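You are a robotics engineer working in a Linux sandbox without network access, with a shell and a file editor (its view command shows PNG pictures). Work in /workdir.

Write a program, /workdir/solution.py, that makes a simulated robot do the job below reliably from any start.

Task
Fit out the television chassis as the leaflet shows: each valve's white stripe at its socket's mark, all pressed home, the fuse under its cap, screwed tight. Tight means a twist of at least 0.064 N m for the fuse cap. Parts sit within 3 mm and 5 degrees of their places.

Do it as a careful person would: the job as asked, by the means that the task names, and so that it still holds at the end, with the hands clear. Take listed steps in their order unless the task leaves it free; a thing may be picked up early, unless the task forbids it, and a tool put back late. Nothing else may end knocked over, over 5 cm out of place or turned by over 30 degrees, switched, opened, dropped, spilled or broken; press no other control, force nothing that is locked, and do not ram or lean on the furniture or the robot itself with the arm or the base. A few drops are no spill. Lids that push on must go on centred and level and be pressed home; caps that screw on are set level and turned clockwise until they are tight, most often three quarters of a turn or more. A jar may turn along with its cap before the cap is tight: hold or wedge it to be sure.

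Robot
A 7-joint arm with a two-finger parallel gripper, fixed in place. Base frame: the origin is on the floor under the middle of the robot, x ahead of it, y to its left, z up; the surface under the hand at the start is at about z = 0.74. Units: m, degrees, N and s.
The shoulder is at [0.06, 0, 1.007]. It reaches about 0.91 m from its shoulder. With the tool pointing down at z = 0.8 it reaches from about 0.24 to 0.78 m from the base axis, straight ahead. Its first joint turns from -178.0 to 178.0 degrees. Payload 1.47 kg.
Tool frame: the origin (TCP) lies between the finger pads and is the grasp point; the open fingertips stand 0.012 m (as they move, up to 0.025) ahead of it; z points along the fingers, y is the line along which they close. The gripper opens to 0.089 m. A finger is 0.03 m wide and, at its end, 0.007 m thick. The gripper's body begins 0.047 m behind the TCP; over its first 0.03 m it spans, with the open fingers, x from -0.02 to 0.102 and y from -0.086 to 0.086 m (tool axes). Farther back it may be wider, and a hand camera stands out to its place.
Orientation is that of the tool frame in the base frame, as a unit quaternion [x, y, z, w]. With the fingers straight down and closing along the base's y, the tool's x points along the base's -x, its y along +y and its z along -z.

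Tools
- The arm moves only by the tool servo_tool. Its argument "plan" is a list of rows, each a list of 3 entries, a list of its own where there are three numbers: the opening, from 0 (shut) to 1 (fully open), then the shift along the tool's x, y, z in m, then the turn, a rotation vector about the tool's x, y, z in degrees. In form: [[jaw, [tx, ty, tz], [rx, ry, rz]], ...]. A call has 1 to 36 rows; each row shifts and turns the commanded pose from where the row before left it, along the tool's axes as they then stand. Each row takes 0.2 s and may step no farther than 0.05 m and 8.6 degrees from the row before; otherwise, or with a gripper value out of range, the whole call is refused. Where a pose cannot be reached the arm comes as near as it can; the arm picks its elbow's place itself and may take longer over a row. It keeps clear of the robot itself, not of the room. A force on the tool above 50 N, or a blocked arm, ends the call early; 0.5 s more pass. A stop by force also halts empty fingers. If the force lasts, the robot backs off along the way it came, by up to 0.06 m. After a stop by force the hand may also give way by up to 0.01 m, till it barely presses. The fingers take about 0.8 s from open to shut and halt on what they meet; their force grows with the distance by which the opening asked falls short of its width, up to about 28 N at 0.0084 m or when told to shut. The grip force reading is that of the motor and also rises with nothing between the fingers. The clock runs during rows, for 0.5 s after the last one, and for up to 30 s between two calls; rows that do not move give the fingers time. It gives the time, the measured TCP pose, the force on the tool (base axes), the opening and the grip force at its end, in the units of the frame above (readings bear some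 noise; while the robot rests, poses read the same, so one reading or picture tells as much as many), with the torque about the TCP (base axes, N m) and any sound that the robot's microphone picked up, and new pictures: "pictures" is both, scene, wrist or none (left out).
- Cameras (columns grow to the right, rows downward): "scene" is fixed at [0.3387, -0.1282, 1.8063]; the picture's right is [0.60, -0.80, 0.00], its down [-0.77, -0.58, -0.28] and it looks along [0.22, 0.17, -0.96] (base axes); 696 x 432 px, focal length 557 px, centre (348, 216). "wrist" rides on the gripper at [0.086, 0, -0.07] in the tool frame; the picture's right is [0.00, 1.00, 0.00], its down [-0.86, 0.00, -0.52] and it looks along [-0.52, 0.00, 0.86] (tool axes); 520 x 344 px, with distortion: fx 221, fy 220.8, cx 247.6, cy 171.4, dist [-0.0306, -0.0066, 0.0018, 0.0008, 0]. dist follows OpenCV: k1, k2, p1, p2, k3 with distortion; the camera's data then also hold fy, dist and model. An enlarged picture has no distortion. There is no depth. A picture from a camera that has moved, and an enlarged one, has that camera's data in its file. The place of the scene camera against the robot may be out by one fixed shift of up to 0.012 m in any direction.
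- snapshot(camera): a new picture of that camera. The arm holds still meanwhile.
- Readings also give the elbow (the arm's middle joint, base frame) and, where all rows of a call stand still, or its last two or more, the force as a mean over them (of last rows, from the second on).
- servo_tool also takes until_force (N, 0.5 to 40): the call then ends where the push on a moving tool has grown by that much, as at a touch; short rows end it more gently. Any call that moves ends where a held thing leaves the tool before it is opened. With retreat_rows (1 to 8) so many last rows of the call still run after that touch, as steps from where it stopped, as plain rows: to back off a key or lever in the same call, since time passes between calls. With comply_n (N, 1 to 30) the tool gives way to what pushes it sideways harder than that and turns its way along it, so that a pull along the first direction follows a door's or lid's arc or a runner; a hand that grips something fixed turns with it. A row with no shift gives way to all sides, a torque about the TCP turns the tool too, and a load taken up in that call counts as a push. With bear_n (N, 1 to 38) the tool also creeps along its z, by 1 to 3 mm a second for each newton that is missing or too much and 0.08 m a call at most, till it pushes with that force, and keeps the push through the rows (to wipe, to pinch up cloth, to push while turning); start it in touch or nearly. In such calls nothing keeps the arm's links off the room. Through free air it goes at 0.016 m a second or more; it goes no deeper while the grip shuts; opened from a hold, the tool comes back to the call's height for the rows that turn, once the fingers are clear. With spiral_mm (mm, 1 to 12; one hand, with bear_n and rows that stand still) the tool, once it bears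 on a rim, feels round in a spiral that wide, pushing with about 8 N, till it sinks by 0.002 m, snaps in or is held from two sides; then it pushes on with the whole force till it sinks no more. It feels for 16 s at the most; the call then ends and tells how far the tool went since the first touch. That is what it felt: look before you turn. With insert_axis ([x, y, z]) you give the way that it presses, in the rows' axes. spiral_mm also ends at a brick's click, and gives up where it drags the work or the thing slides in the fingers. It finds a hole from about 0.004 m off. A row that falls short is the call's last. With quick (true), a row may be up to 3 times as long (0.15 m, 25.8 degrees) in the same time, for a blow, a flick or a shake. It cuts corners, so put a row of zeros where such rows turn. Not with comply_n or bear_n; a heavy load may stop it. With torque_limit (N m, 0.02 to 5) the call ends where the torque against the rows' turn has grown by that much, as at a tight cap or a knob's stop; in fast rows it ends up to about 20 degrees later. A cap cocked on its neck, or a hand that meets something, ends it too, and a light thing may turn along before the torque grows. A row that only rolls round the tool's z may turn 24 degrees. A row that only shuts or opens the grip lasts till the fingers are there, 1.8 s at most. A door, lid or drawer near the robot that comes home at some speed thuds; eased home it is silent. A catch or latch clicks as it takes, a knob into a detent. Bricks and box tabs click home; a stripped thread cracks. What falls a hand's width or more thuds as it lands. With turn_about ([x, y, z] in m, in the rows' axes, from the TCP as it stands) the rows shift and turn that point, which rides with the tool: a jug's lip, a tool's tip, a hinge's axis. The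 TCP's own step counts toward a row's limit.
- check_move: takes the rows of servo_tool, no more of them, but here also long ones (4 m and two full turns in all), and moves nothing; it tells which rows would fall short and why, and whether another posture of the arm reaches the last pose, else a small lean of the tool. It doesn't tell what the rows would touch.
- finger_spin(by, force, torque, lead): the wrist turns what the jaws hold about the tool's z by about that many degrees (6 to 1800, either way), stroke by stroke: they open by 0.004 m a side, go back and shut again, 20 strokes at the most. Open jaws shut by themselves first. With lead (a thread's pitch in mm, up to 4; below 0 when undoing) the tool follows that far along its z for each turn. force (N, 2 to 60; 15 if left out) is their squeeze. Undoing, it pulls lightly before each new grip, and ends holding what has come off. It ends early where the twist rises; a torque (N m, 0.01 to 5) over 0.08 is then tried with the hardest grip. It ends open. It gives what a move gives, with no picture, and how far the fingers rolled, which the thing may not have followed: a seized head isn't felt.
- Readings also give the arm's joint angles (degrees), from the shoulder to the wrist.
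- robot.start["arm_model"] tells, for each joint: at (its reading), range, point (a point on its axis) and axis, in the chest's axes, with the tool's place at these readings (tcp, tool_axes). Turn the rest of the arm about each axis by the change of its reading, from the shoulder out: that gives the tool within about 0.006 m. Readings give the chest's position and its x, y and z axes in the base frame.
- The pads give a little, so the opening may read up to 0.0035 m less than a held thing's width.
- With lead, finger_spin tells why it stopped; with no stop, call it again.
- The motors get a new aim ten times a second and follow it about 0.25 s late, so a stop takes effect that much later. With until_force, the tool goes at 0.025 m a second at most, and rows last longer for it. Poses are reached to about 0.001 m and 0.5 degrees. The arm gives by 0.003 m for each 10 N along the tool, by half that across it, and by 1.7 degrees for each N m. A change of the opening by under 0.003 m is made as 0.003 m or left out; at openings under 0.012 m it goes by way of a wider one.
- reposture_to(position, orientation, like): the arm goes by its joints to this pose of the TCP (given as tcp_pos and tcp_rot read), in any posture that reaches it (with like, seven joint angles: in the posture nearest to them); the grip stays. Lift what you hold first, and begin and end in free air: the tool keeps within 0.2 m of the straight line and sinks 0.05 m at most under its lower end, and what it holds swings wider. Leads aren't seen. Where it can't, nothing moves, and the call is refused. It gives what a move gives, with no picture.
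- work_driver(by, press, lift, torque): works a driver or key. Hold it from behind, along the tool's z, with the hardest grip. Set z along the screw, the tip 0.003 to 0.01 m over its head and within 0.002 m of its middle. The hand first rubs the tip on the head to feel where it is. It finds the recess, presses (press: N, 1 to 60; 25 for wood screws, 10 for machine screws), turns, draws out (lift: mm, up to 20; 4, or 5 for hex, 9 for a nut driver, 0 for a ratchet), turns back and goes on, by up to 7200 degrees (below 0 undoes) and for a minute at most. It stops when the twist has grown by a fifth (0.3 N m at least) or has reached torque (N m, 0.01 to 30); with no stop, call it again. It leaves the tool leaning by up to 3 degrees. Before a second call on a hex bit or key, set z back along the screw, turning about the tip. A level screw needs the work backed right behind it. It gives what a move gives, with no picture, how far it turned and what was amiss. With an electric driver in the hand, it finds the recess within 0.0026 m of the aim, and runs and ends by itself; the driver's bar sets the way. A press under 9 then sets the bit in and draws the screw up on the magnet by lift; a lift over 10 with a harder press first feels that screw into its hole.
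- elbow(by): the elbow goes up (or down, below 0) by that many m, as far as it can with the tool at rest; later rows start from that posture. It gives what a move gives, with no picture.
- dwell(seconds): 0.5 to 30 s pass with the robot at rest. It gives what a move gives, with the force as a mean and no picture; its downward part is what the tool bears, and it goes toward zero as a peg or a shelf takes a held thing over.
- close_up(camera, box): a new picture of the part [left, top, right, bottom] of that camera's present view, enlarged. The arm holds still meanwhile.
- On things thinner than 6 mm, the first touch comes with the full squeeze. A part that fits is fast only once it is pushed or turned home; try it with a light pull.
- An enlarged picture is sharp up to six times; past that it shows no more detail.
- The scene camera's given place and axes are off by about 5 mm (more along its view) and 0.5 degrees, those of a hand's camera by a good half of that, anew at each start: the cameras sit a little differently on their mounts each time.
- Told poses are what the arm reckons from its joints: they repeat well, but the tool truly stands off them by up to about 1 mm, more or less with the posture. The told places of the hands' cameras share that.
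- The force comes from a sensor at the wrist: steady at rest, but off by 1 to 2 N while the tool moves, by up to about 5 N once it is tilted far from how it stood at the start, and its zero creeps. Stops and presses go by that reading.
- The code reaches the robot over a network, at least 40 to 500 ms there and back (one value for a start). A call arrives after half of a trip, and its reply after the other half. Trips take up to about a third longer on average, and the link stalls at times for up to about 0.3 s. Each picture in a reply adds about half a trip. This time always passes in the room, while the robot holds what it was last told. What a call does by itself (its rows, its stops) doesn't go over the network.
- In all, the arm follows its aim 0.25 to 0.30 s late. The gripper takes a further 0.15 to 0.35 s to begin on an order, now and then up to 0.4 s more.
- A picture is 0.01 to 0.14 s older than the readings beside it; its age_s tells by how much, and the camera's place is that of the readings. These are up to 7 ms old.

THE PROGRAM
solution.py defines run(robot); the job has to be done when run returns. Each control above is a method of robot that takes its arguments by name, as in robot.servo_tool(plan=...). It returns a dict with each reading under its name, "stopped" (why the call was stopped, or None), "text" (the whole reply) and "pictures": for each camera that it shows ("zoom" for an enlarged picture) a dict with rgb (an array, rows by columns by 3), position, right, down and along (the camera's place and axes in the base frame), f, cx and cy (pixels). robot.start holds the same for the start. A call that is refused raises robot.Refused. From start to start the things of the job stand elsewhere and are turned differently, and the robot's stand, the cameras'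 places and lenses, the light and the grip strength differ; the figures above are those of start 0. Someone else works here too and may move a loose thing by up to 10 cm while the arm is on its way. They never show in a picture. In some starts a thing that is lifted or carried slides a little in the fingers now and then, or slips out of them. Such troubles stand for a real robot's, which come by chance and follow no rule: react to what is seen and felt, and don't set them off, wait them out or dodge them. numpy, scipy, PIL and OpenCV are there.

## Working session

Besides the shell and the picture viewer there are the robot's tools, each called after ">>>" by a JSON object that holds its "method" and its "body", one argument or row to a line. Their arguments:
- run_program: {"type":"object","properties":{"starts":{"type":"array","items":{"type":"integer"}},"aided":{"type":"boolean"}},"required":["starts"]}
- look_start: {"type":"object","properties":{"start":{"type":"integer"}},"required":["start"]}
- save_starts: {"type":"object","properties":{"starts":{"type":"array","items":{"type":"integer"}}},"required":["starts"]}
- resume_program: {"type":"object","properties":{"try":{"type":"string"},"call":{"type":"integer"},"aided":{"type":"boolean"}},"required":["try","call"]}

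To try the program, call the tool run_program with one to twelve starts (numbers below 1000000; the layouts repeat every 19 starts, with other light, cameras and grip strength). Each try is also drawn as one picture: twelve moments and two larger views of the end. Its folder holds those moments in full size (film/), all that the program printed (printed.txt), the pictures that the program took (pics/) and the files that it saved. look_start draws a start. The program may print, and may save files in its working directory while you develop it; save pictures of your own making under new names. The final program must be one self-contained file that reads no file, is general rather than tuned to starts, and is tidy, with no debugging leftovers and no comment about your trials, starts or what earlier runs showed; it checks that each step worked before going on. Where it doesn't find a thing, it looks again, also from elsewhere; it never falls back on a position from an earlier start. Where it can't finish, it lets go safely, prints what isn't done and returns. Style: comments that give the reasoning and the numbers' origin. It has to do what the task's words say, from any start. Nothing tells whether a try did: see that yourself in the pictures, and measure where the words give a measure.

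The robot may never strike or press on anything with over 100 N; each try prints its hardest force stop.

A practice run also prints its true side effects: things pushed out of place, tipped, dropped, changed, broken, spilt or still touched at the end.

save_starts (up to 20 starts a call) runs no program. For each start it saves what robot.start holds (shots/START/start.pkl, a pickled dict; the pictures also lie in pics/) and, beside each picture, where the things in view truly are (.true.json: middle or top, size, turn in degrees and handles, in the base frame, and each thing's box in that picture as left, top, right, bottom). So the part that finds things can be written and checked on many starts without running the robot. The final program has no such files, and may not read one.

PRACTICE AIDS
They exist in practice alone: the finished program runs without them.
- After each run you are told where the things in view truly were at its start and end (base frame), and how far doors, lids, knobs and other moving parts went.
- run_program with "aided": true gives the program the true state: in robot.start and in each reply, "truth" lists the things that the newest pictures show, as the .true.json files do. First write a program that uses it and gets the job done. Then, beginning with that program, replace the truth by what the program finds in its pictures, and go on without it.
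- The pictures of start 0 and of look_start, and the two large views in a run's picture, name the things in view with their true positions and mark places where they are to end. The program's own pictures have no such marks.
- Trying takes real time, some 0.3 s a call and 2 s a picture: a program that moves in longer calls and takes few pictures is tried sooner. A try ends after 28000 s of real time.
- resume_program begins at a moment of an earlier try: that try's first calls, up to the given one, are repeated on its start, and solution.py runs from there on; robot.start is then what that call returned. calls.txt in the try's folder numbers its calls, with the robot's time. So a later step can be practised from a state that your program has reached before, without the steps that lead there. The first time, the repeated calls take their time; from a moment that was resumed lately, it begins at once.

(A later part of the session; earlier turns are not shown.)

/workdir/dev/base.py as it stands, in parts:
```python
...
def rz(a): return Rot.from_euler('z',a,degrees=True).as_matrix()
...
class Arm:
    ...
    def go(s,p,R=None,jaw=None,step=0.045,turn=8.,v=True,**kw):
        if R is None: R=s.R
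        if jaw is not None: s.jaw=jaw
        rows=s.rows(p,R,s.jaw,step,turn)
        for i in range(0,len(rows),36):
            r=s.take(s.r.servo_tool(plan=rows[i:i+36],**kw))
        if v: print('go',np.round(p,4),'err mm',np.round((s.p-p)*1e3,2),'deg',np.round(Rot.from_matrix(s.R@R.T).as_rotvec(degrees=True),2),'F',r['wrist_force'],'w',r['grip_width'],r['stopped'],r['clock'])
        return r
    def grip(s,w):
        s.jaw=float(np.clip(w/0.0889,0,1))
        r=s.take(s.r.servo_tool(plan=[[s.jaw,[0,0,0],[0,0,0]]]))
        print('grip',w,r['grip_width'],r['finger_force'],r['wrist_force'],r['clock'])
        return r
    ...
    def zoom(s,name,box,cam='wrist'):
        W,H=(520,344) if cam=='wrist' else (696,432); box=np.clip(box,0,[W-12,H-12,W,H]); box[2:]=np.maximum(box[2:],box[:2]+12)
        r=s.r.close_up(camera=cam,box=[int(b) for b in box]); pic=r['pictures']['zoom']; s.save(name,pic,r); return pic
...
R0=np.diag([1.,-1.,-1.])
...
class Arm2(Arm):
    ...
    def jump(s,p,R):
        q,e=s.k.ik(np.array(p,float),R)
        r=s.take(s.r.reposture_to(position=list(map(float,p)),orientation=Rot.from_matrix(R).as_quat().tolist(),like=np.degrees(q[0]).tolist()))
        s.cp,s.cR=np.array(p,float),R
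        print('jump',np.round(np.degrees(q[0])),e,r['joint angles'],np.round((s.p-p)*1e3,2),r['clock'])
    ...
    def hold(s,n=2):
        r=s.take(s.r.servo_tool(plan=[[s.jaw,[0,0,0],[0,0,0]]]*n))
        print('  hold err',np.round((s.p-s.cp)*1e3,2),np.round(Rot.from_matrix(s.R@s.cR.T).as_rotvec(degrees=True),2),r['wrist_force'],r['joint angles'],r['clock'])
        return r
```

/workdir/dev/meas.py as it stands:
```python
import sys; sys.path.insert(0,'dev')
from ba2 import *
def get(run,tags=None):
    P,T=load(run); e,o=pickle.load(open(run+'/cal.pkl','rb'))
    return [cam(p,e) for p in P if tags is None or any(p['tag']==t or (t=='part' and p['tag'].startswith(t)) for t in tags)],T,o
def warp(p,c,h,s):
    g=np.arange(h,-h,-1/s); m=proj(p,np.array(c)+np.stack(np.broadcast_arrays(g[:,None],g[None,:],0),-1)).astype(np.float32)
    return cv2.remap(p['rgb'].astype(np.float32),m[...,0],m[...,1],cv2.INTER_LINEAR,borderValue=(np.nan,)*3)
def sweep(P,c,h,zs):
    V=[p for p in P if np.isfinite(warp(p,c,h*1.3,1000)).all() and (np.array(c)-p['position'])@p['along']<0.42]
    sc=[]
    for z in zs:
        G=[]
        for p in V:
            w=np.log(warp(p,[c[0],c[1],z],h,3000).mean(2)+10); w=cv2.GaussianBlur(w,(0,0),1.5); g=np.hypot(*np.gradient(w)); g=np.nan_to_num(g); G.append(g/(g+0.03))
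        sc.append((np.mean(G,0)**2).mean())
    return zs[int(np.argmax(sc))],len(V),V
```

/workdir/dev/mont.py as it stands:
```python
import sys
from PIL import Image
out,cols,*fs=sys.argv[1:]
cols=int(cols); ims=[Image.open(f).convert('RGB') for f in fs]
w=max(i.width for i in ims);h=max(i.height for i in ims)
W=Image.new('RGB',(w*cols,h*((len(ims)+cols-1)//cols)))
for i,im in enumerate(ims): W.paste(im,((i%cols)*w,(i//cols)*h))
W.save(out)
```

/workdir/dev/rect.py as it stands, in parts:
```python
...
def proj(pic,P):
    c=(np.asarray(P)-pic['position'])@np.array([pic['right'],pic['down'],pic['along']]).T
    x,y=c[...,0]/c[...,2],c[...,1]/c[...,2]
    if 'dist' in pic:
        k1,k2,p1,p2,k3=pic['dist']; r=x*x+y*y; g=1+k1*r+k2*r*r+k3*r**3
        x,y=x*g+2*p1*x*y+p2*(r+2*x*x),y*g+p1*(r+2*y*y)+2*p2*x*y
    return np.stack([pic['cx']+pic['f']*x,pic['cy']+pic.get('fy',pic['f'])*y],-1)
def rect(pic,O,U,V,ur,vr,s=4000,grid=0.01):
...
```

View /workdir/dev/m.png

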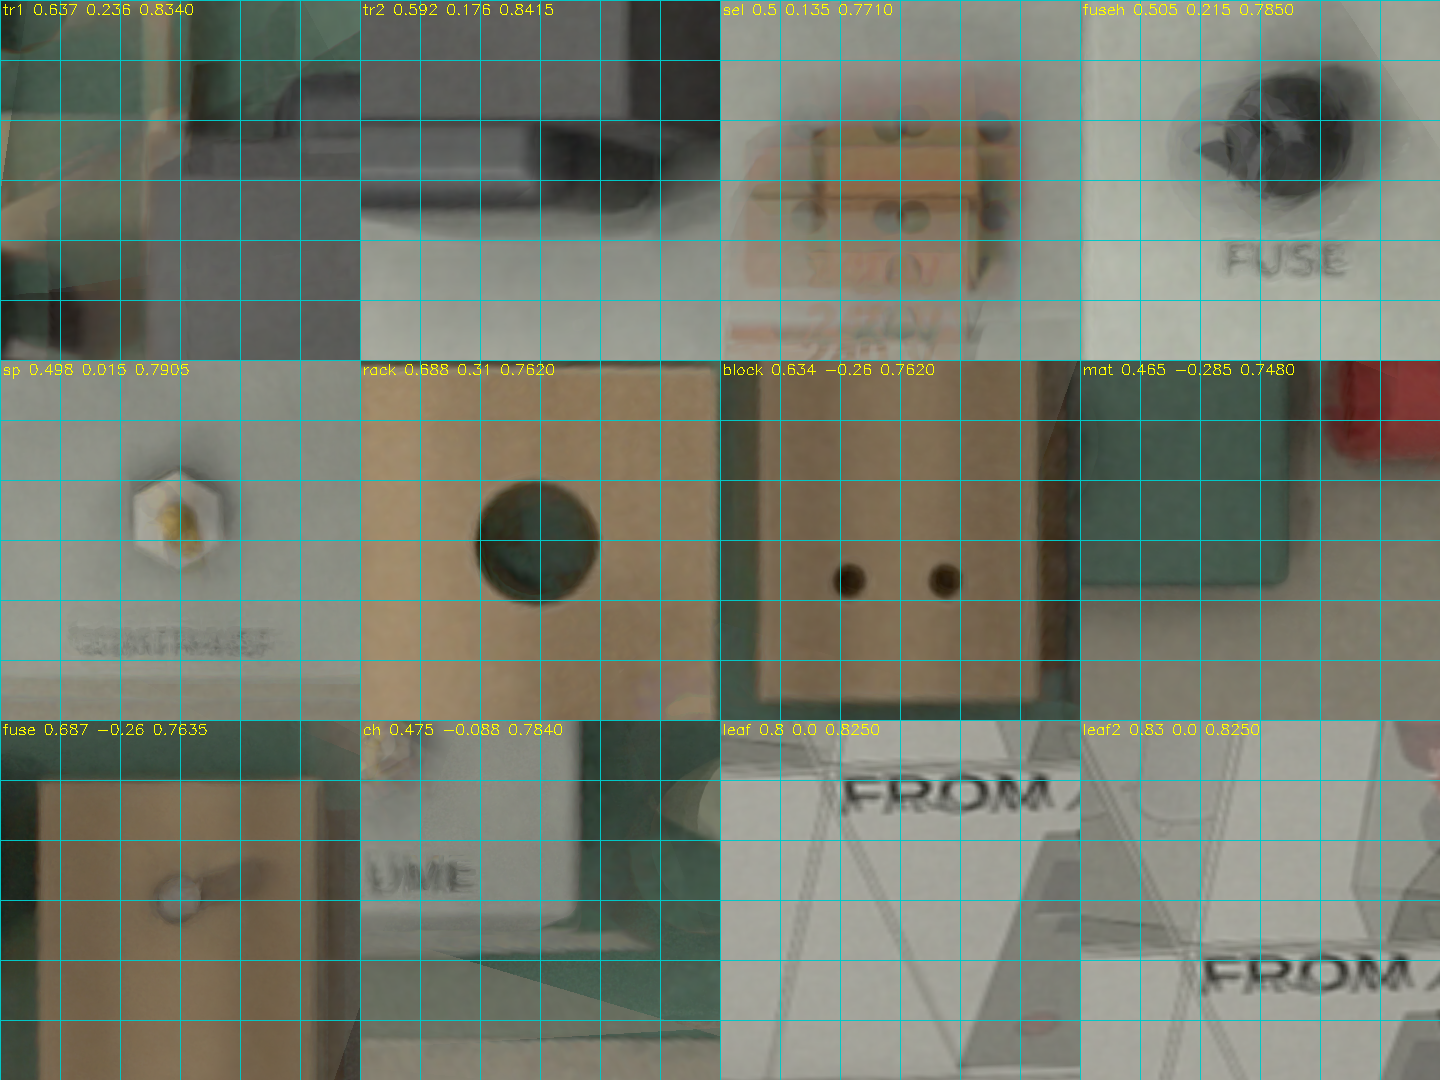

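```bash
cd /workdir; python3 - <<'EOF'
import sys; sys.path.insert(0,'dev')
from meas import *
def show(run,name,tilt=(85,95),n=0,s=9000):
    P,T,o=get(run)
    ks=[k for k,x in enumerate(T['things']) if x['name']==name and tilt[0]<=x['tilt']<=tilt[1]]
    k=ks[n]; x=T['things'][k]; p=[p for p in P if p['tag']==f'part{k}'][0]; c=np.array(x['centre'])
    w=warp(p,c,.05,2000); w=np.nan_to_num(w); bg=np.median(w.reshape(-1,3),0)
    m=(np.abs(np.log((w+10)/(bg+10))).max(2)>.45).astype(np.uint8); m=cv2.morphologyEx(m,cv2.MORPH_CLOSE,np.ones((7,7))); nn,l=cv2.connectedComponents(m); i,j=np.nonzero(l==l[100,100])
    a=np.linalg.eigh(np.cov(i,j))[1][:,1]; a=np.r_[a,0]
    print(run,x,p['position']-c,a)
    L=x['size'][2]/2+.006
    return rect(p,c,a,np.cross([0,0,1],a),(-.056,.056),(-.022,.022),s=s*0.78,grid=.005)
ims=[show('runs/008_start7','short valve'),show('runs/008_start12','fat valve'),show('runs/008_start9','short valve'),show('runs/008_start14','fat valve'),show('runs/007_start3','tall valve',(80,100)),show('runs/008_start9','tall valve'),show('runs/008_start7','fuse cap'),show('runs/008_start7','valve top cap')]
cv2.imwrite('dev/m.png',np.vstack([np.hstack(ims[i:i+2]) for i in range(0,8,2)])[...,::-1])
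EOF
```

```text
runs/008_start7 {'name': 'short valve', 'centre': [0.596, 0.5, 0.754], 'size': [0.029, 0.029, 0.067], 'yaw': -100.0, 'tilt': 92, 'foot_top_z': [0.733, 0.776]} [-0.00435946 -0.00096461  0.24057727] [-0.96508329  0.26194322  0.        ]
runs/008_start12 {'name': 'fat valve', 'centre': [0.658, 0.524, 0.759], 'size': [0.038, 0.038, 0.098], 'yaw': -92.0, 'tilt': 90, 'foot_top_z': [0.732, 0.786]} [0.00390108 0.00063056 0.24148324] [-0.99979462  0.0202664   0.        ]
runs/008_start9 {'name': 'short valve', 'centre': [0.391, 0.474, 0.754], 'size': [0.029, 0.029, 0.067], 'yaw': -170.0, 'tilt': 92, 'foot_top_z': [0.736, 0.773]} [ 1.59186900e-03 -8.77325156e-05  2.46506223e-01] [-0.1884092   0.98209061  0.        ]
runs/008_start14 {'name': 'fat valve', 'centre': [0.852, 0.378, 0.759], 'size': [0.038, 0.038, 0.098], 'yaw': -166.0, 'tilt': 90, 'foot_top_z': [0.733, 0.785]} [-0.07071611 -0.03217179  0.23624705] [-0.23981475  0.97081867  0.        ]
runs/007_start3 {'name': 'tall valve', 'centre': [0.626, 0.459, 0.759], 'size': [0.029, 0.029, 0.089], 'yaw': 11.0, 'tilt': 82, 'foot_top_z': [0.736, 0.782]} [-0.00038788 -0.00371678  0.24257231] [-0.86869085 -0.49535462  0.        ]
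runs/008_start9 {'name': 'tall valve', 'centre': [0.68, 0.482, 0.763], 'size': [0.029, 0.029, 0.089], 'yaw': -93.0, 'tilt': 90, 'foot_top_z': [0.744, 0.781]} [ 0.00132736 -0.00090899  0.24610615] [-0.99990646  0.01367738  0.        ]
runs/008_start7 {'name': 'fuse cap', 'centre': [0.489, -0.31, 0.751], 'size': [0.022, 0.022, 0.022], 'yaw': 1.0, 'tilt': 89, 'foot_top_z': [0.735, 0.767]} [-0.00044171  0.00374045  0.24018407] [-0.86241535  0.50620131  0.        ]
runs/008_start7 {'name': 'valve top cap', 'centre': [0.746, -0.232, 0.749], 'size': [0.018, 0.018, 0.016], 'yaw': 99.0, 'tilt': 87, 'foot_top_z': [0.736, 0.762]} [-0.00122917  0.00328073  0.24057666] [-0.52912263  0.84854537  0.        ]
```

View /workdir/dev/m.png

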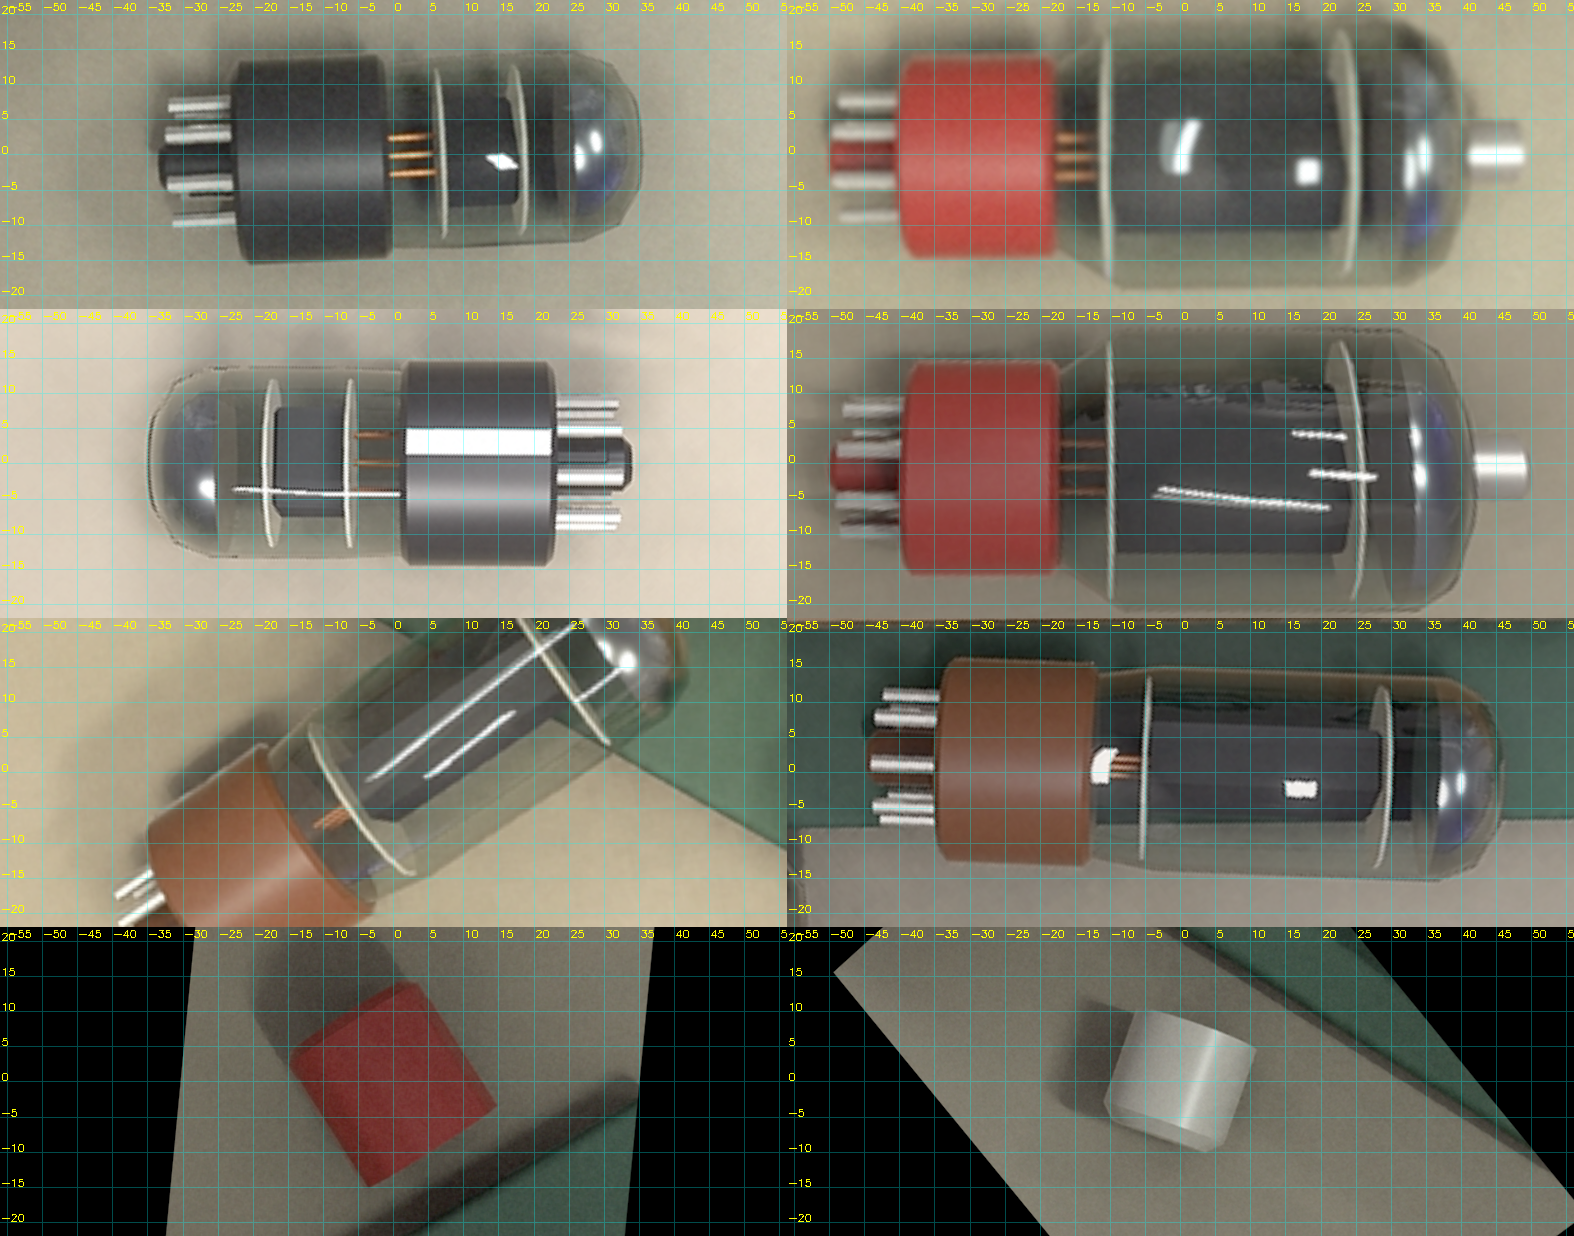

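```bash
cd /workdir; python3 - <<'EOF'
import sys; sys.path.insert(0,'dev')
from meas import *
def show(run,name,tilt=(80,100),n=0,views=(0,1,2),h=.02):
    P,T,o=get(run)
    ks=[k for k,x in enumerate(T['things']) if x['name']==name and tilt[0]<=x['tilt']<=tilt[1]]
    k=ks[n]; x=T['things'][k]; c=np.array(x['centre']); out=[]
    for i in views:
        p=[p for p in P if p['tag']==f'part{k}'][i]
        d=c-p['position']; d/=np.linalg.norm(d); u=p['right']-d*(d@p['right']); u/=np.linalg.norm(u)
        out.append(rect(p,c,u,np.cross(u,d),(-h,h),(-h,h),s=130/h,grid=.005)[:260,:260])
    return out
ims=show('runs/008_start7','fuse cap')+show('runs/008_start7','valve top cap')+show('runs/007_start3','valve top cap',(170,190))+show('runs/008_start9','voltage selector',h=.025)+show('runs/008_start9','round knob',(0,5))+show('runs/008_start9','cartridge fuse',(0,5))+show('runs/008_start9','screening can',(0,5),h=.045)+show('runs/008_start7','screening can',h=.045,n=2)+show('runs/008_start9','fuse cap',(0,5))+show('runs/008_start9','valve top cap',(0,5))
cv2.imwrite('dev/m.png',np.vstack([np.hstack(ims[i:i+6]) for i in range(0,30,6)])[...,::-1])
EOF
```

```text
(no output)
```

View /workdir/dev/m.png

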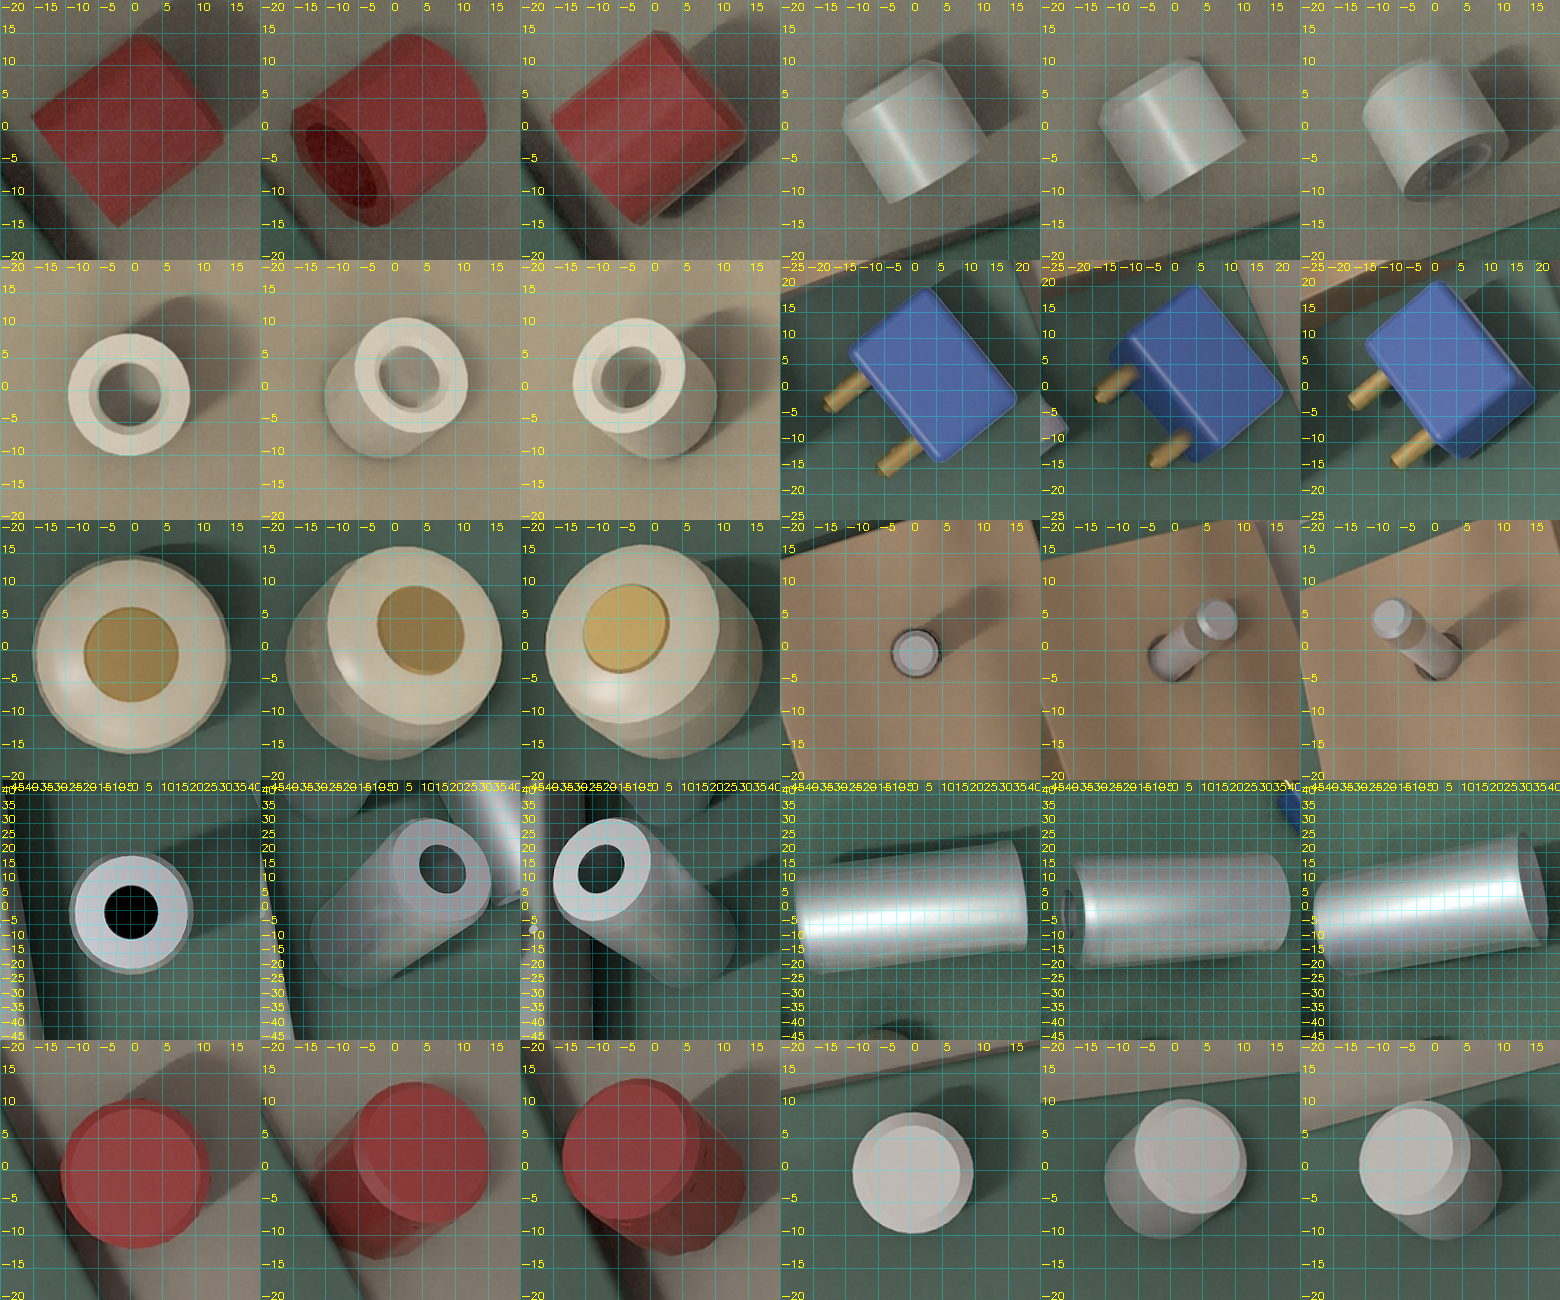

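```bash
cd /workdir; mkdir -p src; cat > dev/fitdev.py <<'EOF'
import sys; sys.path.insert(0,'dev')
from meas import *
def unit(v): return v/np.linalg.norm(v,axis=-1,keepdims=True)
def samp(p,Q):
    if 'b' not in p: p['b']=cv2.GaussianBlur(p['rgb'].astype(np.float32),(0,0),.8)
    m=proj(p,Q).astype(np.float32)
    return cv2.remap(p['b'],m[...,0],m[...,1],cv2.INTER_LINEAR,borderValue=(np.nan,)*3)
def fitcurve(V,fn,x,sig=(.002,.0015,.001,.0007,.0005,.0004,.0003),maxd=.42):
    x=np.array(x,float)
    for s in sig:
      for rep in range(2):
        A=[];b=[];W=[]
        for p in V:
            P,T=fn(x,p['position'])
            if len(P)==0 or np.linalg.norm(P.mean(0)-p['position'])>maxd: continue
            N=unit(np.cross(unit(P-p['position']),T)); d=np.linspace(-3*s-.001,3*s+.001,41)
            c=samp(p,P[:,None]+d[:,None]*N[:,None]); g=np.linalg.norm(np.gradient(c,d,axis=1),axis=2)/(np.mean(c,(1,2))[:,None]+20)*1e-3
            g=np.nan_to_num(g); pk=np.zeros_like(g); pk[:,1:-1]=(g[:,1:-1]>=g[:,2:])&(g[:,1:-1]>g[:,:-2])
            w=pk*g**2/(g**2+.15**2)*np.exp(-d**2/2/s**2); tot=w.sum(1)
            J=np.stack([((fn(x+1e-5*e,p['position'],len(P))[0]-P)*N).sum(1)/1e-5 for e in np.eye(len(x))],1)
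            A.append(J);b.append(w@d/(tot+1e-9));W.append(tot/(tot+.2))
        A,b,W=map(np.concatenate,(A,b,W))
        x+=np.linalg.solve((A.T*W)@A+.05*np.eye(len(x)),(A.T*W)@b)
    return np.round(x*1e3,2),round(W.mean(),2)
t=np.linspace(0,2*np.pi,40,endpoint=False)
def circ(x,C,n=None): return np.c_[x[0]+x[3]*np.cos(t),x[1]+x[3]*np.sin(t),x[2]+0*t],np.c_[-np.sin(t),np.cos(t),0*t]
u=np.linspace(.08,.92,20)
def rectf(x,C,n=None):
    x0,x1,y0,y1,z=x; o=np.ones(20)
    P=np.r_[np.c_[x0+(x1-x0)*u,y0*o],np.c_[x0+(x1-x0)*u,y1*o],np.c_[x0*o,y0+(y1-y0)*u],np.c_[x1*o,y0+(y1-y0)*u]]
    return np.c_[P,np.full(80,z)],np.repeat([[1.,0,0],[0,1,0]],40,0)
EOF
python3 - <<'EOF'
import sys; sys.path.insert(0,'dev')
from fitdev import *
for run in ('runs/008_start7','runs/008_start9','runs/008_start14'):
    P,T,o=get(run); o0=np.array(T['o']); print(run,np.round(o*1e3,2))
    def C(name,x,y,z,r,**k):
        v,w=fitcurve(P,circ,[x+o0[0],y+o0[1],z,r],**k); print('  ',name,np.round(v-np.r_[o[:2]*1e3,0,0],2),w)
    def Rr(name,x0,x1,y0,y1,z):
        v,w=fitcurve(P,rectf,[x0+o0[0],x1+o0[0],y0+o0[1],y1+o0[1],z]); print('  ',name,np.round(v-np.r_[o[[0,0,1,1]]*1e3,0],2),w)
    s2=(.001,.0007,.0005,.0004,.0003)
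    C('red',.633,.085,.7975,.015,sig=s2);C('redhole',.633,.085,.7975,.0055,sig=s2);C('brownhole',.633,-.001,.7975,.0055,sig=s2)
    C('selh1',.501,.143,.7975,.0026);C('selh2',.501,.127,.7975,.0026)
    Rr('sel',.490,.512,.117,.153,.7975); Rr('chassis',.473,.658,-.087,.243,.786); Rr('transf',.599,.638,.172,.238,.84)
    Rr('rack',.464,.717,.28,.41,.762); Rr('block',.607,.707,-.283,-.237,.762); Rr('mat',.458,.73,-.29,.43,.748)
    C('fusehole',.507,.211,.812,.004);C('fusetop',.507,.211,.812,.007)
    C('sp1',.501,.015,.802,.0025);C('sp2',.501,-.057,.802,.0025)
    C('rackhole',.688,.31,.762,.0102)
EOF
```

```text
runs/008_start7 [ 0.87  0.31 -1.89]
   red [632.02  85.42 797.31  15.61] 0.2
   redhole [631.81  85.3  796.94   4.76] 0.21
   brownhole [631.66  -0.81 796.62   4.63] 0.17
   selh1 [500.14 143.17 796.32   2.25] 0.15
   selh2 [500.1  127.23 796.24   2.3 ] 0.17
   sel [489.08 510.86 117.29 153.13 796.38] 0.14
   chassis [471.67 660.44 -88.15 244.79 783.85] 0.1
   transf [600.74 640.65 171.75 234.99 843.02] 0.05
   rack [465.73 715.84 279.91 410.13 761.69] 0.2
   block [ 606.67  706.54 -282.86 -237.16  761.8 ] 0.22
   mat [ 455.8   726.67 -290.59  429.14  747.12] 0.08
   fusehole [506.68 210.17 812.43   5.03] 0.08
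   fusetop [507.97 209.97 809.57   6.46] 0.09
   sp1 [499.79  15.29 800.13   2.49] 0.15
   sp2 [500.03 -59.68 799.86   2.61] 0.11
   rackhole [686.81 309.95 761.71  10.3 ] 0.29
runs/008_start9 [50.6  49.62 -1.72]
   red [632.2   85.38 797.28  15.52] 0.18
   redhole [631.73  85.13 796.91   4.86] 0.19
   brownhole [631.55  -0.83 796.62   4.64] 0.17
   selh1 [500.07 143.22 796.16   2.39] 0.15
   selh2 [500.07 127.24 796.1    2.4 ] 0.16
   sel [489.06 510.88 117.29 152.99 796.34] 0.14
   chassis [471.42 660.44 -87.09 244.51 783.86] 0.1
   transf [600.95 640.63 172.62 234.49 843.32] 0.06
   rack [466.32 715.85 279.73 409.7  762.32] 0.22
   block [ 605.69  705.52 -283.13 -237.32  762.44] 0.25
   mat [ 455.72  726.18 -290.69  429.28  747.76] 0.08
   fusehole [507.06 209.99 812.12   5.  ] 0.09
   fusetop [508.52 209.09 809.18   6.13] 0.1
   sp1 [499.33  15.04 799.84   2.31] 0.15
   sp2 [499.46 -58.07 798.93   1.32] 0.12
   rackhole [686.9  309.51 762.57  10.41] 0.27
runs/008_start14 [ 51.29 -49.83  -1.98]
   red [631.89  85.66 796.92  15.6 ] 0.18
   redhole [631.38  85.2  796.27   4.62] 0.21
   brownhole [631.42  -0.84 796.41   4.61] 0.17
   selh1 [499.75 143.13 796.06   2.28] 0.14
   selh2 [499.74 127.17 796.02   2.32] 0.15
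   sel [488.79 510.5  117.2  153.1  796.15] 0.14
   chassis [471.47 660.22 -88.23 244.53 784.01] 0.1
   transf [600.85 640.46 171.69 234.86 842.71] 0.05
   rack [465.74 716.21 280.16 410.29 761.66] 0.22
   block [ 606.11  705.96 -282.96 -237.08  762.01] 0.22
   mat [ 455.68  726.35 -291.2   427.87  747.37] 0.07
   fusehole [506.41 210.24 812.59   4.5 ] 0.07
   fusetop [508.09 210.26 808.61   6.11] 0.09
   sp1 [499.9   15.27 799.72   2.69] 0.17
   sp2 [ 4.9945e+02 -5.7440e+01  8.0032e+02  3.3000e-01] 0.11
   rackhole [687.03 310.21 761.88  10.4 ] 0.23
```

```bash
cd /workdir
cat > dev/e4.py <<'EOF'
def tipz(w): return -0.0909+0.055*np.sqrt(1-((w/2-.009)/.055)**2)+0.061
def probe(a,z0,z1,step,fmax,off=0):
    out=[]; z=z0
    while z>z1:
        r=a.go([a.cp[0],a.cp[1],z],v=False); f=r['wrist_force']
        out.append(f"{(a.p[2]-off)*1e3:.1f}:{f[2]:.1f}"+(f"({f[0]:.0f},{f[1]:.0f})" if max(abs(f[0]),abs(f[1]))>1.5 else '')+(' '+str(r.get('sound')) if 'sound' in r else ''))
        if f[2]>fmax or r['stopped']: break
        z-=step
    print(' '.join(out)); return r
def run(robot):
    a=Arm2(robot); t=time.time()
    a.jump([0.56,0.31,0.95],rz(-50)@R0); a.grip(0.05)
    H=0.839-0.033+tipz(0.029)
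    a.go([0.56,0.31,H]); a.hold(); r=a.grip(0.0); a.zoom('held0',[130,120,370,280])
    off=H-0.762
    a.go([0.56,0.31,0.93]); a.hold(); a.zoom('held1',[130,120,370,280])
    S=np.array([0.6323,-0.0672])
    a.jump([*S,0.93],R0)
    for dx,dy,da in [(0,0,0),(0.001,0,0),(0,0.002,0),(0.003,0,0),(0,0,6),(0,0,12),(0,0,25)]:
        print('--',dx,dy,da)
        a.go([S[0]+dx,S[1]+dy,0.7975+off+0.016],rz(da)@R0,v=False); a.hold()
        r=probe(a,0.7975+off+0.013,0.7975+off-0.012,0.001,24,0.7975+off)
        if dx==dy==da==0: print(r['text']); a.zoom('held2',[130,120,370,280])
        o=[]
        for k in range(4):
            r=a.go(a.cp+[0,0,0.005],v=False); o.append(f"{(a.p[2]-off-0.7975)*1e3:.1f}:{r['wrist_force'][2]:.1f}")
        print('  up',*o)
        a.go([*a.cp[:2],0.7975+off+0.02],v=False)
    a.zoom('held3',[130,120,370,280])
    print(time.time()-t)
EOF
cat dev/base.py dev/e4.py > solution.py
```

```text
(no output)
```

>>> {"method": "run_program", "body": {
  "starts": [1]
}}

```text
start 1: the program ran to its end; ended at 190 s after 236 calls; force stops 0; side effects: chassis tall1 is still touched; picture: runs/009_start1/film.png
truly, at the start (base frame, m): short valve middle [0.496, 0.31, 0.783], turned -90.0 degrees; short valve middle [0.56, 0.38, 0.783], turned -90.0 degrees; short valve middle [0.624, 0.31, 0.783], turned -30.0 degrees; short valve middle [0.496, 0.38, 0.783], turned -90.0 degrees; tall valve middle [0.56, 0.31, 0.794], turned -140.0 degrees; tall valve middle [0.594, 0.436, 0.792], turned -20.0 degrees; fat valve middle [0.665, 0.462, 0.759], turned 89.0 degrees; screening can middle [0.512, -0.32, 0.763], turned -142.0 degrees; screening can middle [0.597, -0.195, 0.767], turned 167.0 degrees; screening can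 middle [0.632, -0.137, 0.784], turned -90.0 degrees; screening can middle [0.697, -0.137, 0.784], turned -90.0 degrees; valve top cap middle [0.705, -0.181, 0.756], turned -139.0 degrees; round knob middle [0.634, -0.308, 0.749], turned -85.0 degrees; round knob middle [0.514, -0.135, 0.757], turned 95.0 degrees; voltage selector middle [0.451, -0.121, 0.753], turned -152.0 degrees; fuse cap middle [0.47, -0.321, 0.751], turned -5.0 degrees
truly, at the end (base frame, m): cartridge fuse middle [0.687, -0.26, 0.764], turned -90.0 degrees; short valve middle [0.496, 0.31, 0.783], turned -90.0 degrees; short valve middle [0.56, 0.38, 0.783], turned -90.0 degrees; short valve middle [0.624, 0.31, 0.783], turned -30.0 degrees; short valve middle [0.496, 0.38, 0.783], turned -90.0 degrees; tall valve middle [0.624, -0.071, 0.854], turned -66.0 degrees; tall valve middle [0.594, 0.436, 0.792], turned -20.0 degrees; fat valve middle [0.665, 0.462, 0.759], turned 89.0 degrees; screening can middle [0.513, -0.319, 0.763], turned -141.0 degrees; screening can middle [0.597, -0.195, 0.767], turned 168.0 degrees; screening can middle [0.632, -0.137, 0.784], turned -90.0 degrees; screening can middle [0.697, -0.137, 0.784], turned -90.0 degrees; round knob middle [0.634, -0.308, 0.749], turned -85.0 degrees; voltage selector middle [0.45, -0.121, 0.753], turned -153.0 degrees; fuse cap middle [0.47, -0.321, 0.751], turned -5.0 degrees; television chassis middle [0.567, 0.075, 0.795], turned -90.0 degrees
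.2, 57.2, -6.8] 41.5
12.9:-0.3 11.8:-0.2 11.6:-0.3 10.1:-0.1 9.3:0.6 8.9:1.6 8.8:2.9(2,0) 8.6:3.3 8.5:4.8 6.2:2.9 5.9:4.7 5.8:5.2 5.3:7.2 5.2:8.1 5.0:9.4 4.9:10.9(-2,0) 4.9:11.0(-2,1) 3.9:12.1(-2,0) 3.6:13.2(-2,1) 3.5:14.6(-2,1) 3.4:14.7(-2,1) 3.2:15.9(-2,1) 3.1:17.0(-2,0) 2.8:17.9(-2,1) 2.7:18.0(-2,0)
  up 2.7:12.4 2.7:5.4 3.6:0.3 9.7:0.7
-- 0 0.002 0
  hold err [ 0.7  -0.1   0.38] [ 0.11  0.   -0.23] [-0.1, -0.1, -0.3] [-6.2, 24.9, -0.4, 98.1, 0.3, 57.1, -6.5] 66.4
13.0:-0.3 12.1:-0.3 10.7:-0.4 10.6:-0.4 10.1:1.0 10.1:3.5 9.9:4.9 9.9:5.9 10.0:7.1 10.0:8.2 10.0:9.7 9.9:11.0 9.7:11.0 8.9:6.4(4,-2) 5.0:5.5(3,-1) 4.8:8.7 4.6:10.0 4.5:11.2 4.0:12.2(-2,0) 4.0:12.7(-2,0) 3.7:13.9(-2,0) 3.5:14.6(-2,0) 2.8:15.6(-2,0) 2.6:15.4 2.3:16.6(-2,0)
  up 2.3:10.6 2.6:3.2 4.7:0.1 8.8:0.3
-- 0.003 0 0
  hold err [-0.3  -0.1   0.18] [-0.23  0.    0.23] [0.0, -0.2, -0.1] [-6.1, 25.3, -0.6, 97.4, 0.0, 57.2, -6.9] 91.4
13.4:-0.2 12.0:0.0 11.9:-0.1 10.6:-0.1 9.3:-0.1 9.3:1.9 9.3:3.4 9.0:5.1 9.0:6.4 9.0:7.9 9.0:9.4 8.9:10.7(-2,0) 9.0:11.9 8.9:13.0 8.9:12.7 8.6:13.5 8.4:14.5 8.4:15.7 8.2:17.0 7.8:17.4 7.7:17.8 7.3:18.4 6.8:19.1(2,0) 6.4:18.6(2,0) 5.7:20.0(3,0)
  up 5.9:13.1 6.2:7.5 6.4:3.9 8.8:-0.2
-- 0 0 6
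  hold err [-0.1  -0.6   0.38] [-0.13  0.22 -0.16] [-0.1, -0.2, -0.1] [-7.0, 25.0, 0.4, 97.8, -0.3, 57.4, -12.5] 116.6
13.6:-0.2 12.2:-0.3 11.2:-0.1 10.0:-0.3 9.1:-0.1 8.3:-0.3 7.1:-0.2 6.0:-0.1 5.9:-0.2 4.4:-0.1 3.2:-0.2 1.9:-0.2 0.7:-0.1 0.9:0.0 -0.4:0.0 -0.8:1.1 -0.9:4.0 -0.7:5.6 -0.7:5.6 -0.7:8.0 -0.7:9.5(-2,0) -0.7:11.0(-2,0) -1.1:12.0(-2,0) -1.2:11.9 -1.3:13.0
  up -1.2:5.9 -0.8:-0.2 4.2:-0.3 9.1:-0.4
-- 0 0 12
  hold err [ 0.6  -0.2  -0.32] [-0.15  0.33 -0.07] [-0.2, -0.1, -0.2] [-7.8, 25.2, 1.3, 97.7, -0.8, 57.5, -18.1] 141.3
13.5:-0.1 12.0:-0.2 10.9:-0.3 10.7:-0.1 9.6:-0.2 8.3:-0.2 6.8:-0.1 5.7:-0.3 5.7:-0.2 4.7:-0.3 3.4:-0.1 1.8:-0.2 0.9:-0.2 0.8:-0.3 -0.7:-0.4 -1.3:0.3 -1.3:2.4 -1.4:4.1 -1.4:5.6 -1.3:7.2 -1.3:8.2 -1.3:9.5(-2,0) -1.4:10.7(-2,0) -2.0:11.7 -2.0:13.1
  up -2.0:6.0 -1.5:-0.4 4.1:-0.3 9.0:-0.5
-- 0 0 25
  hold err [ 0.6  -0.5   0.88] [ 0.2   0.16 -0.04] [0.0, -0.1, -0.2] [-9.7, 25.1, 3.4, 97.7, -1.4, 57.5, -30.7] 166.4
13.3:-0.3 12.2:-0.4 11.2:-0.2 11.0:-0.4 9.4:-0.2 8.2:-0.1 6.8:-0.4 6.5:-0.1 5.3:-0.3 4.1:-0.2 2.8:-0.3 1.8:-0.5 1.8:-0.1 0.8:-0.2 -0.7:-0.4 -1.9:-0.2 -2.9:0.4 -2.8:0.4 -3.5:1.8(-2,-2) -5.0:3.0(-3,-2) -5.3:3.1(-3,-3) -6.2:3.7(-3,-2) -7.3:2.5(-2,-2) -7.8:3.9(-3,-2) -10.1:2.6(-3,-2)
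  up -6.0:-0.4 -0.9:-0.4 4.5:-0.3 9.3:-0.2
145.07113790512085
```

```bash
cd /workdir; r=$(ls -d runs/* | tail -1); cat $r/printed.txt | head -36; cd $r; python3 ../../dev/mont.py ../../dev/m.png 2 held0.png held1.png held2.png held3.png
```

```text
jump [32. 24.  0. 88.  0. 68. 82.] [2.60872519e-16] [31.7, 23.7, 0.3, 88.4, -0.2, 67.7, 81.9] [0.3 0.8 0.2] 2.8
grip 0.05 0.05 0.1 [0.1, 0.0, 0.1] 4.1
go [0.56   0.31   0.8308] err mm [ 0.3   0.2  -0.12] deg [0. 0. 0.] F [-0.1, -0.2, -0.3] w 0.05 None 5.4
  hold err [0.4  0.3  0.28] [0. 0. 0.] [0.0, 0.0, 0.1] [31.6, 31.1, 0.2, 97.5, -0.3, 51.3, 81.9] 6.4
grip 0.0 0.0288 27.7 [-0.1, -0.2, 0.3] 7.8
go [0.56 0.31 0.93] err mm [ 0.2 -0.4 -1.1] deg [0. 0. 0.] F [0.1, -0.1, -0.3] w 0.0288 None 9.9
  hold err [ 0.3 -0.5  0.1] [0. 0. 0.] [-0.2, -0.1, -0.4] [31.6, 24.4, 0.2, 90.8, -0.2, 64.7, 81.7] 11.6
jump [-7. 22.  0. 94.  0. 64. -7.] [5.14802701e-16] [-6.1, 22.2, -0.6, 94.0, -0.1, 63.9, -6.5] [ 0.1 -0.4 -0.4] 14.4
-- 0 0 0
  hold err [0.1  0.   0.08] [ 0.23  0.   -0.11] [0.1, -0.2, -0.4] [-6.4, 24.8, -0.5, 98.2, 0.4, 57.0, -7.0] 16.4
12.5:-0.3 12.3:-0.2 11.4:0.0 10.5:0.8 10.0:1.6(0,2) 9.1:2.7 8.6:3.5 8.1:3.8 6.8:2.9 6.6:3.6 6.1:4.9 5.9:6.2 5.6:8.0(-2,1) 5.6:7.9(-2,1) 5.5:9.2(-2,1) 5.3:10.5(-2,1) 4.6:11.4(-2,1) 4.5:12.4(-3,1) 4.3:13.3(-3,1) 4.1:14.3(-3,1) 3.9:15.4(-3,1) 3.6:16.6(-3,1) 3.5:16.9(-2,1) 3.2:18.2(-2,1) -0.0:15.7(-2,1)
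clock: 35.6
tcp_pos: [0.6354, -0.0678, 0.8663]
tcp_rot: [1.0, 0.0, 0.024, -0.006]
wrist_force: [-1.7, 1.0, 15.7]
ft_torque: [0.07, 0.02, -0.01]
grip_width: 0.0288
finger_force: 27.6
joint angles: [-6.9, 24.9, -0.1, 101.6, 1.4, 50.8, -7.8]
elbow: [0.2299, -0.0209, 1.251]
joints allow a turn about the tool's z of: [210.0, -200.0]
chest position: [-0.0004, 0.0002, 1.0071]
chest axes: [[1.0, 0.0, 0.0005], [0.0, 1.0, -0.0001], [-0.0005, 0.0001, 1.0]]
heard: snap
  up -0.0:8.0 -0.0:1.5 0.1:-5.4 1.6:-9.8
-- 0.001 0 0
  hold err [ 0.   -0.1   0.28] [0.   0.11 0.  ] [0.0, -0.1, -0.3] [-6.3, 25.1, -0.5, 97.7, 0.2, 57.2, -6.8] 41.5
12.9:-0.3 11.8:-0.2 11.6:-0.3 10.1:-0.1 9.3:0.6 8.9:1.6 8.8:2.9(2,0) 8.6:3.3 8.5:4.8 6.2:2.9 5.9:4.7 5.8:5.2 5.3:7.2 5.2:8.1 5.0:9.4 4.9:10.9(-2,0) 4.9:11.0(-2,1) 3.9:12.1(-2,0) 3.6:13.2(-2,1) 3.5:14.6(-2,1) 3.4:14.7(-2,1) 3.2:15.9(-2,1) 3.1:17.0(-2,0) 2.8:17.9(-2,1) 2.7:18.0(-2,0)
  up 2.7:12.4 2.7:5.4 3.6:0.3 9.7:0.7
-- 0 0.002 0
  hold err [ 0.7  -0.1   0.38] [ 0.11  0.   -0.23] [-0.1, -0.1, -0.3] [-6.2, 24.9, -0.4, 98.1, 0.3, 57.1, -6.5] 66.4
13.0:-0.3 12.1:-0.3 10.7:-0.4 10.6:-0.4 10.1:1.0 10.1:3.5 9.9:4.9 9.9:5.9 10.0:7.1 10.0:8.2 10.0:9.7 9.9:11.0 9.7:11.0 8.9:6.4(4,-2) 5.0:5.5(3,-1) 4.8:8.7 4.6:10.0 4.5:11.2 4.0:12.2(-2,0) 4.0:12.7(-2,0) 3.7:13.9(-2,0) 3.5:14.6(-2,0) 2.8:15.6(-2,0) 2.6:15.4 2.3:16.6(-2,0)
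  up 2.3:10.6 2.6:3.2 4.7:0.1 8.8:0.3
-- 0.003 0 0
  hold err [-0.3  -0.1   0.18] [-0.23  0.    0.23] [0.0, -0.2, -0.1] [-6.1, 25.3, -0.6, 97.4, 0.0, 57.2, -6.9] 91.4
13.4:-0.2 12.0:0.0 11.9:-0.1 10.6:-0.1 9.3:-0.1 9.3:1.9 9.3:3.4 9.0:5.1 9.0:6.4 9.0:7.9 9.0:9.4 8.9:10.7(-2,0) 9.0:11.9 8.9:13.0 8.9:12.7 8.6:13.5 8.4:14.5 8.4:15.7 8.2:17.0 7.8:17.4 7.7:17.8 7.3:18.4 6.8:19.1(2,0) 6.4:18.6(2,0) 5.7:20.0(3,0)
```

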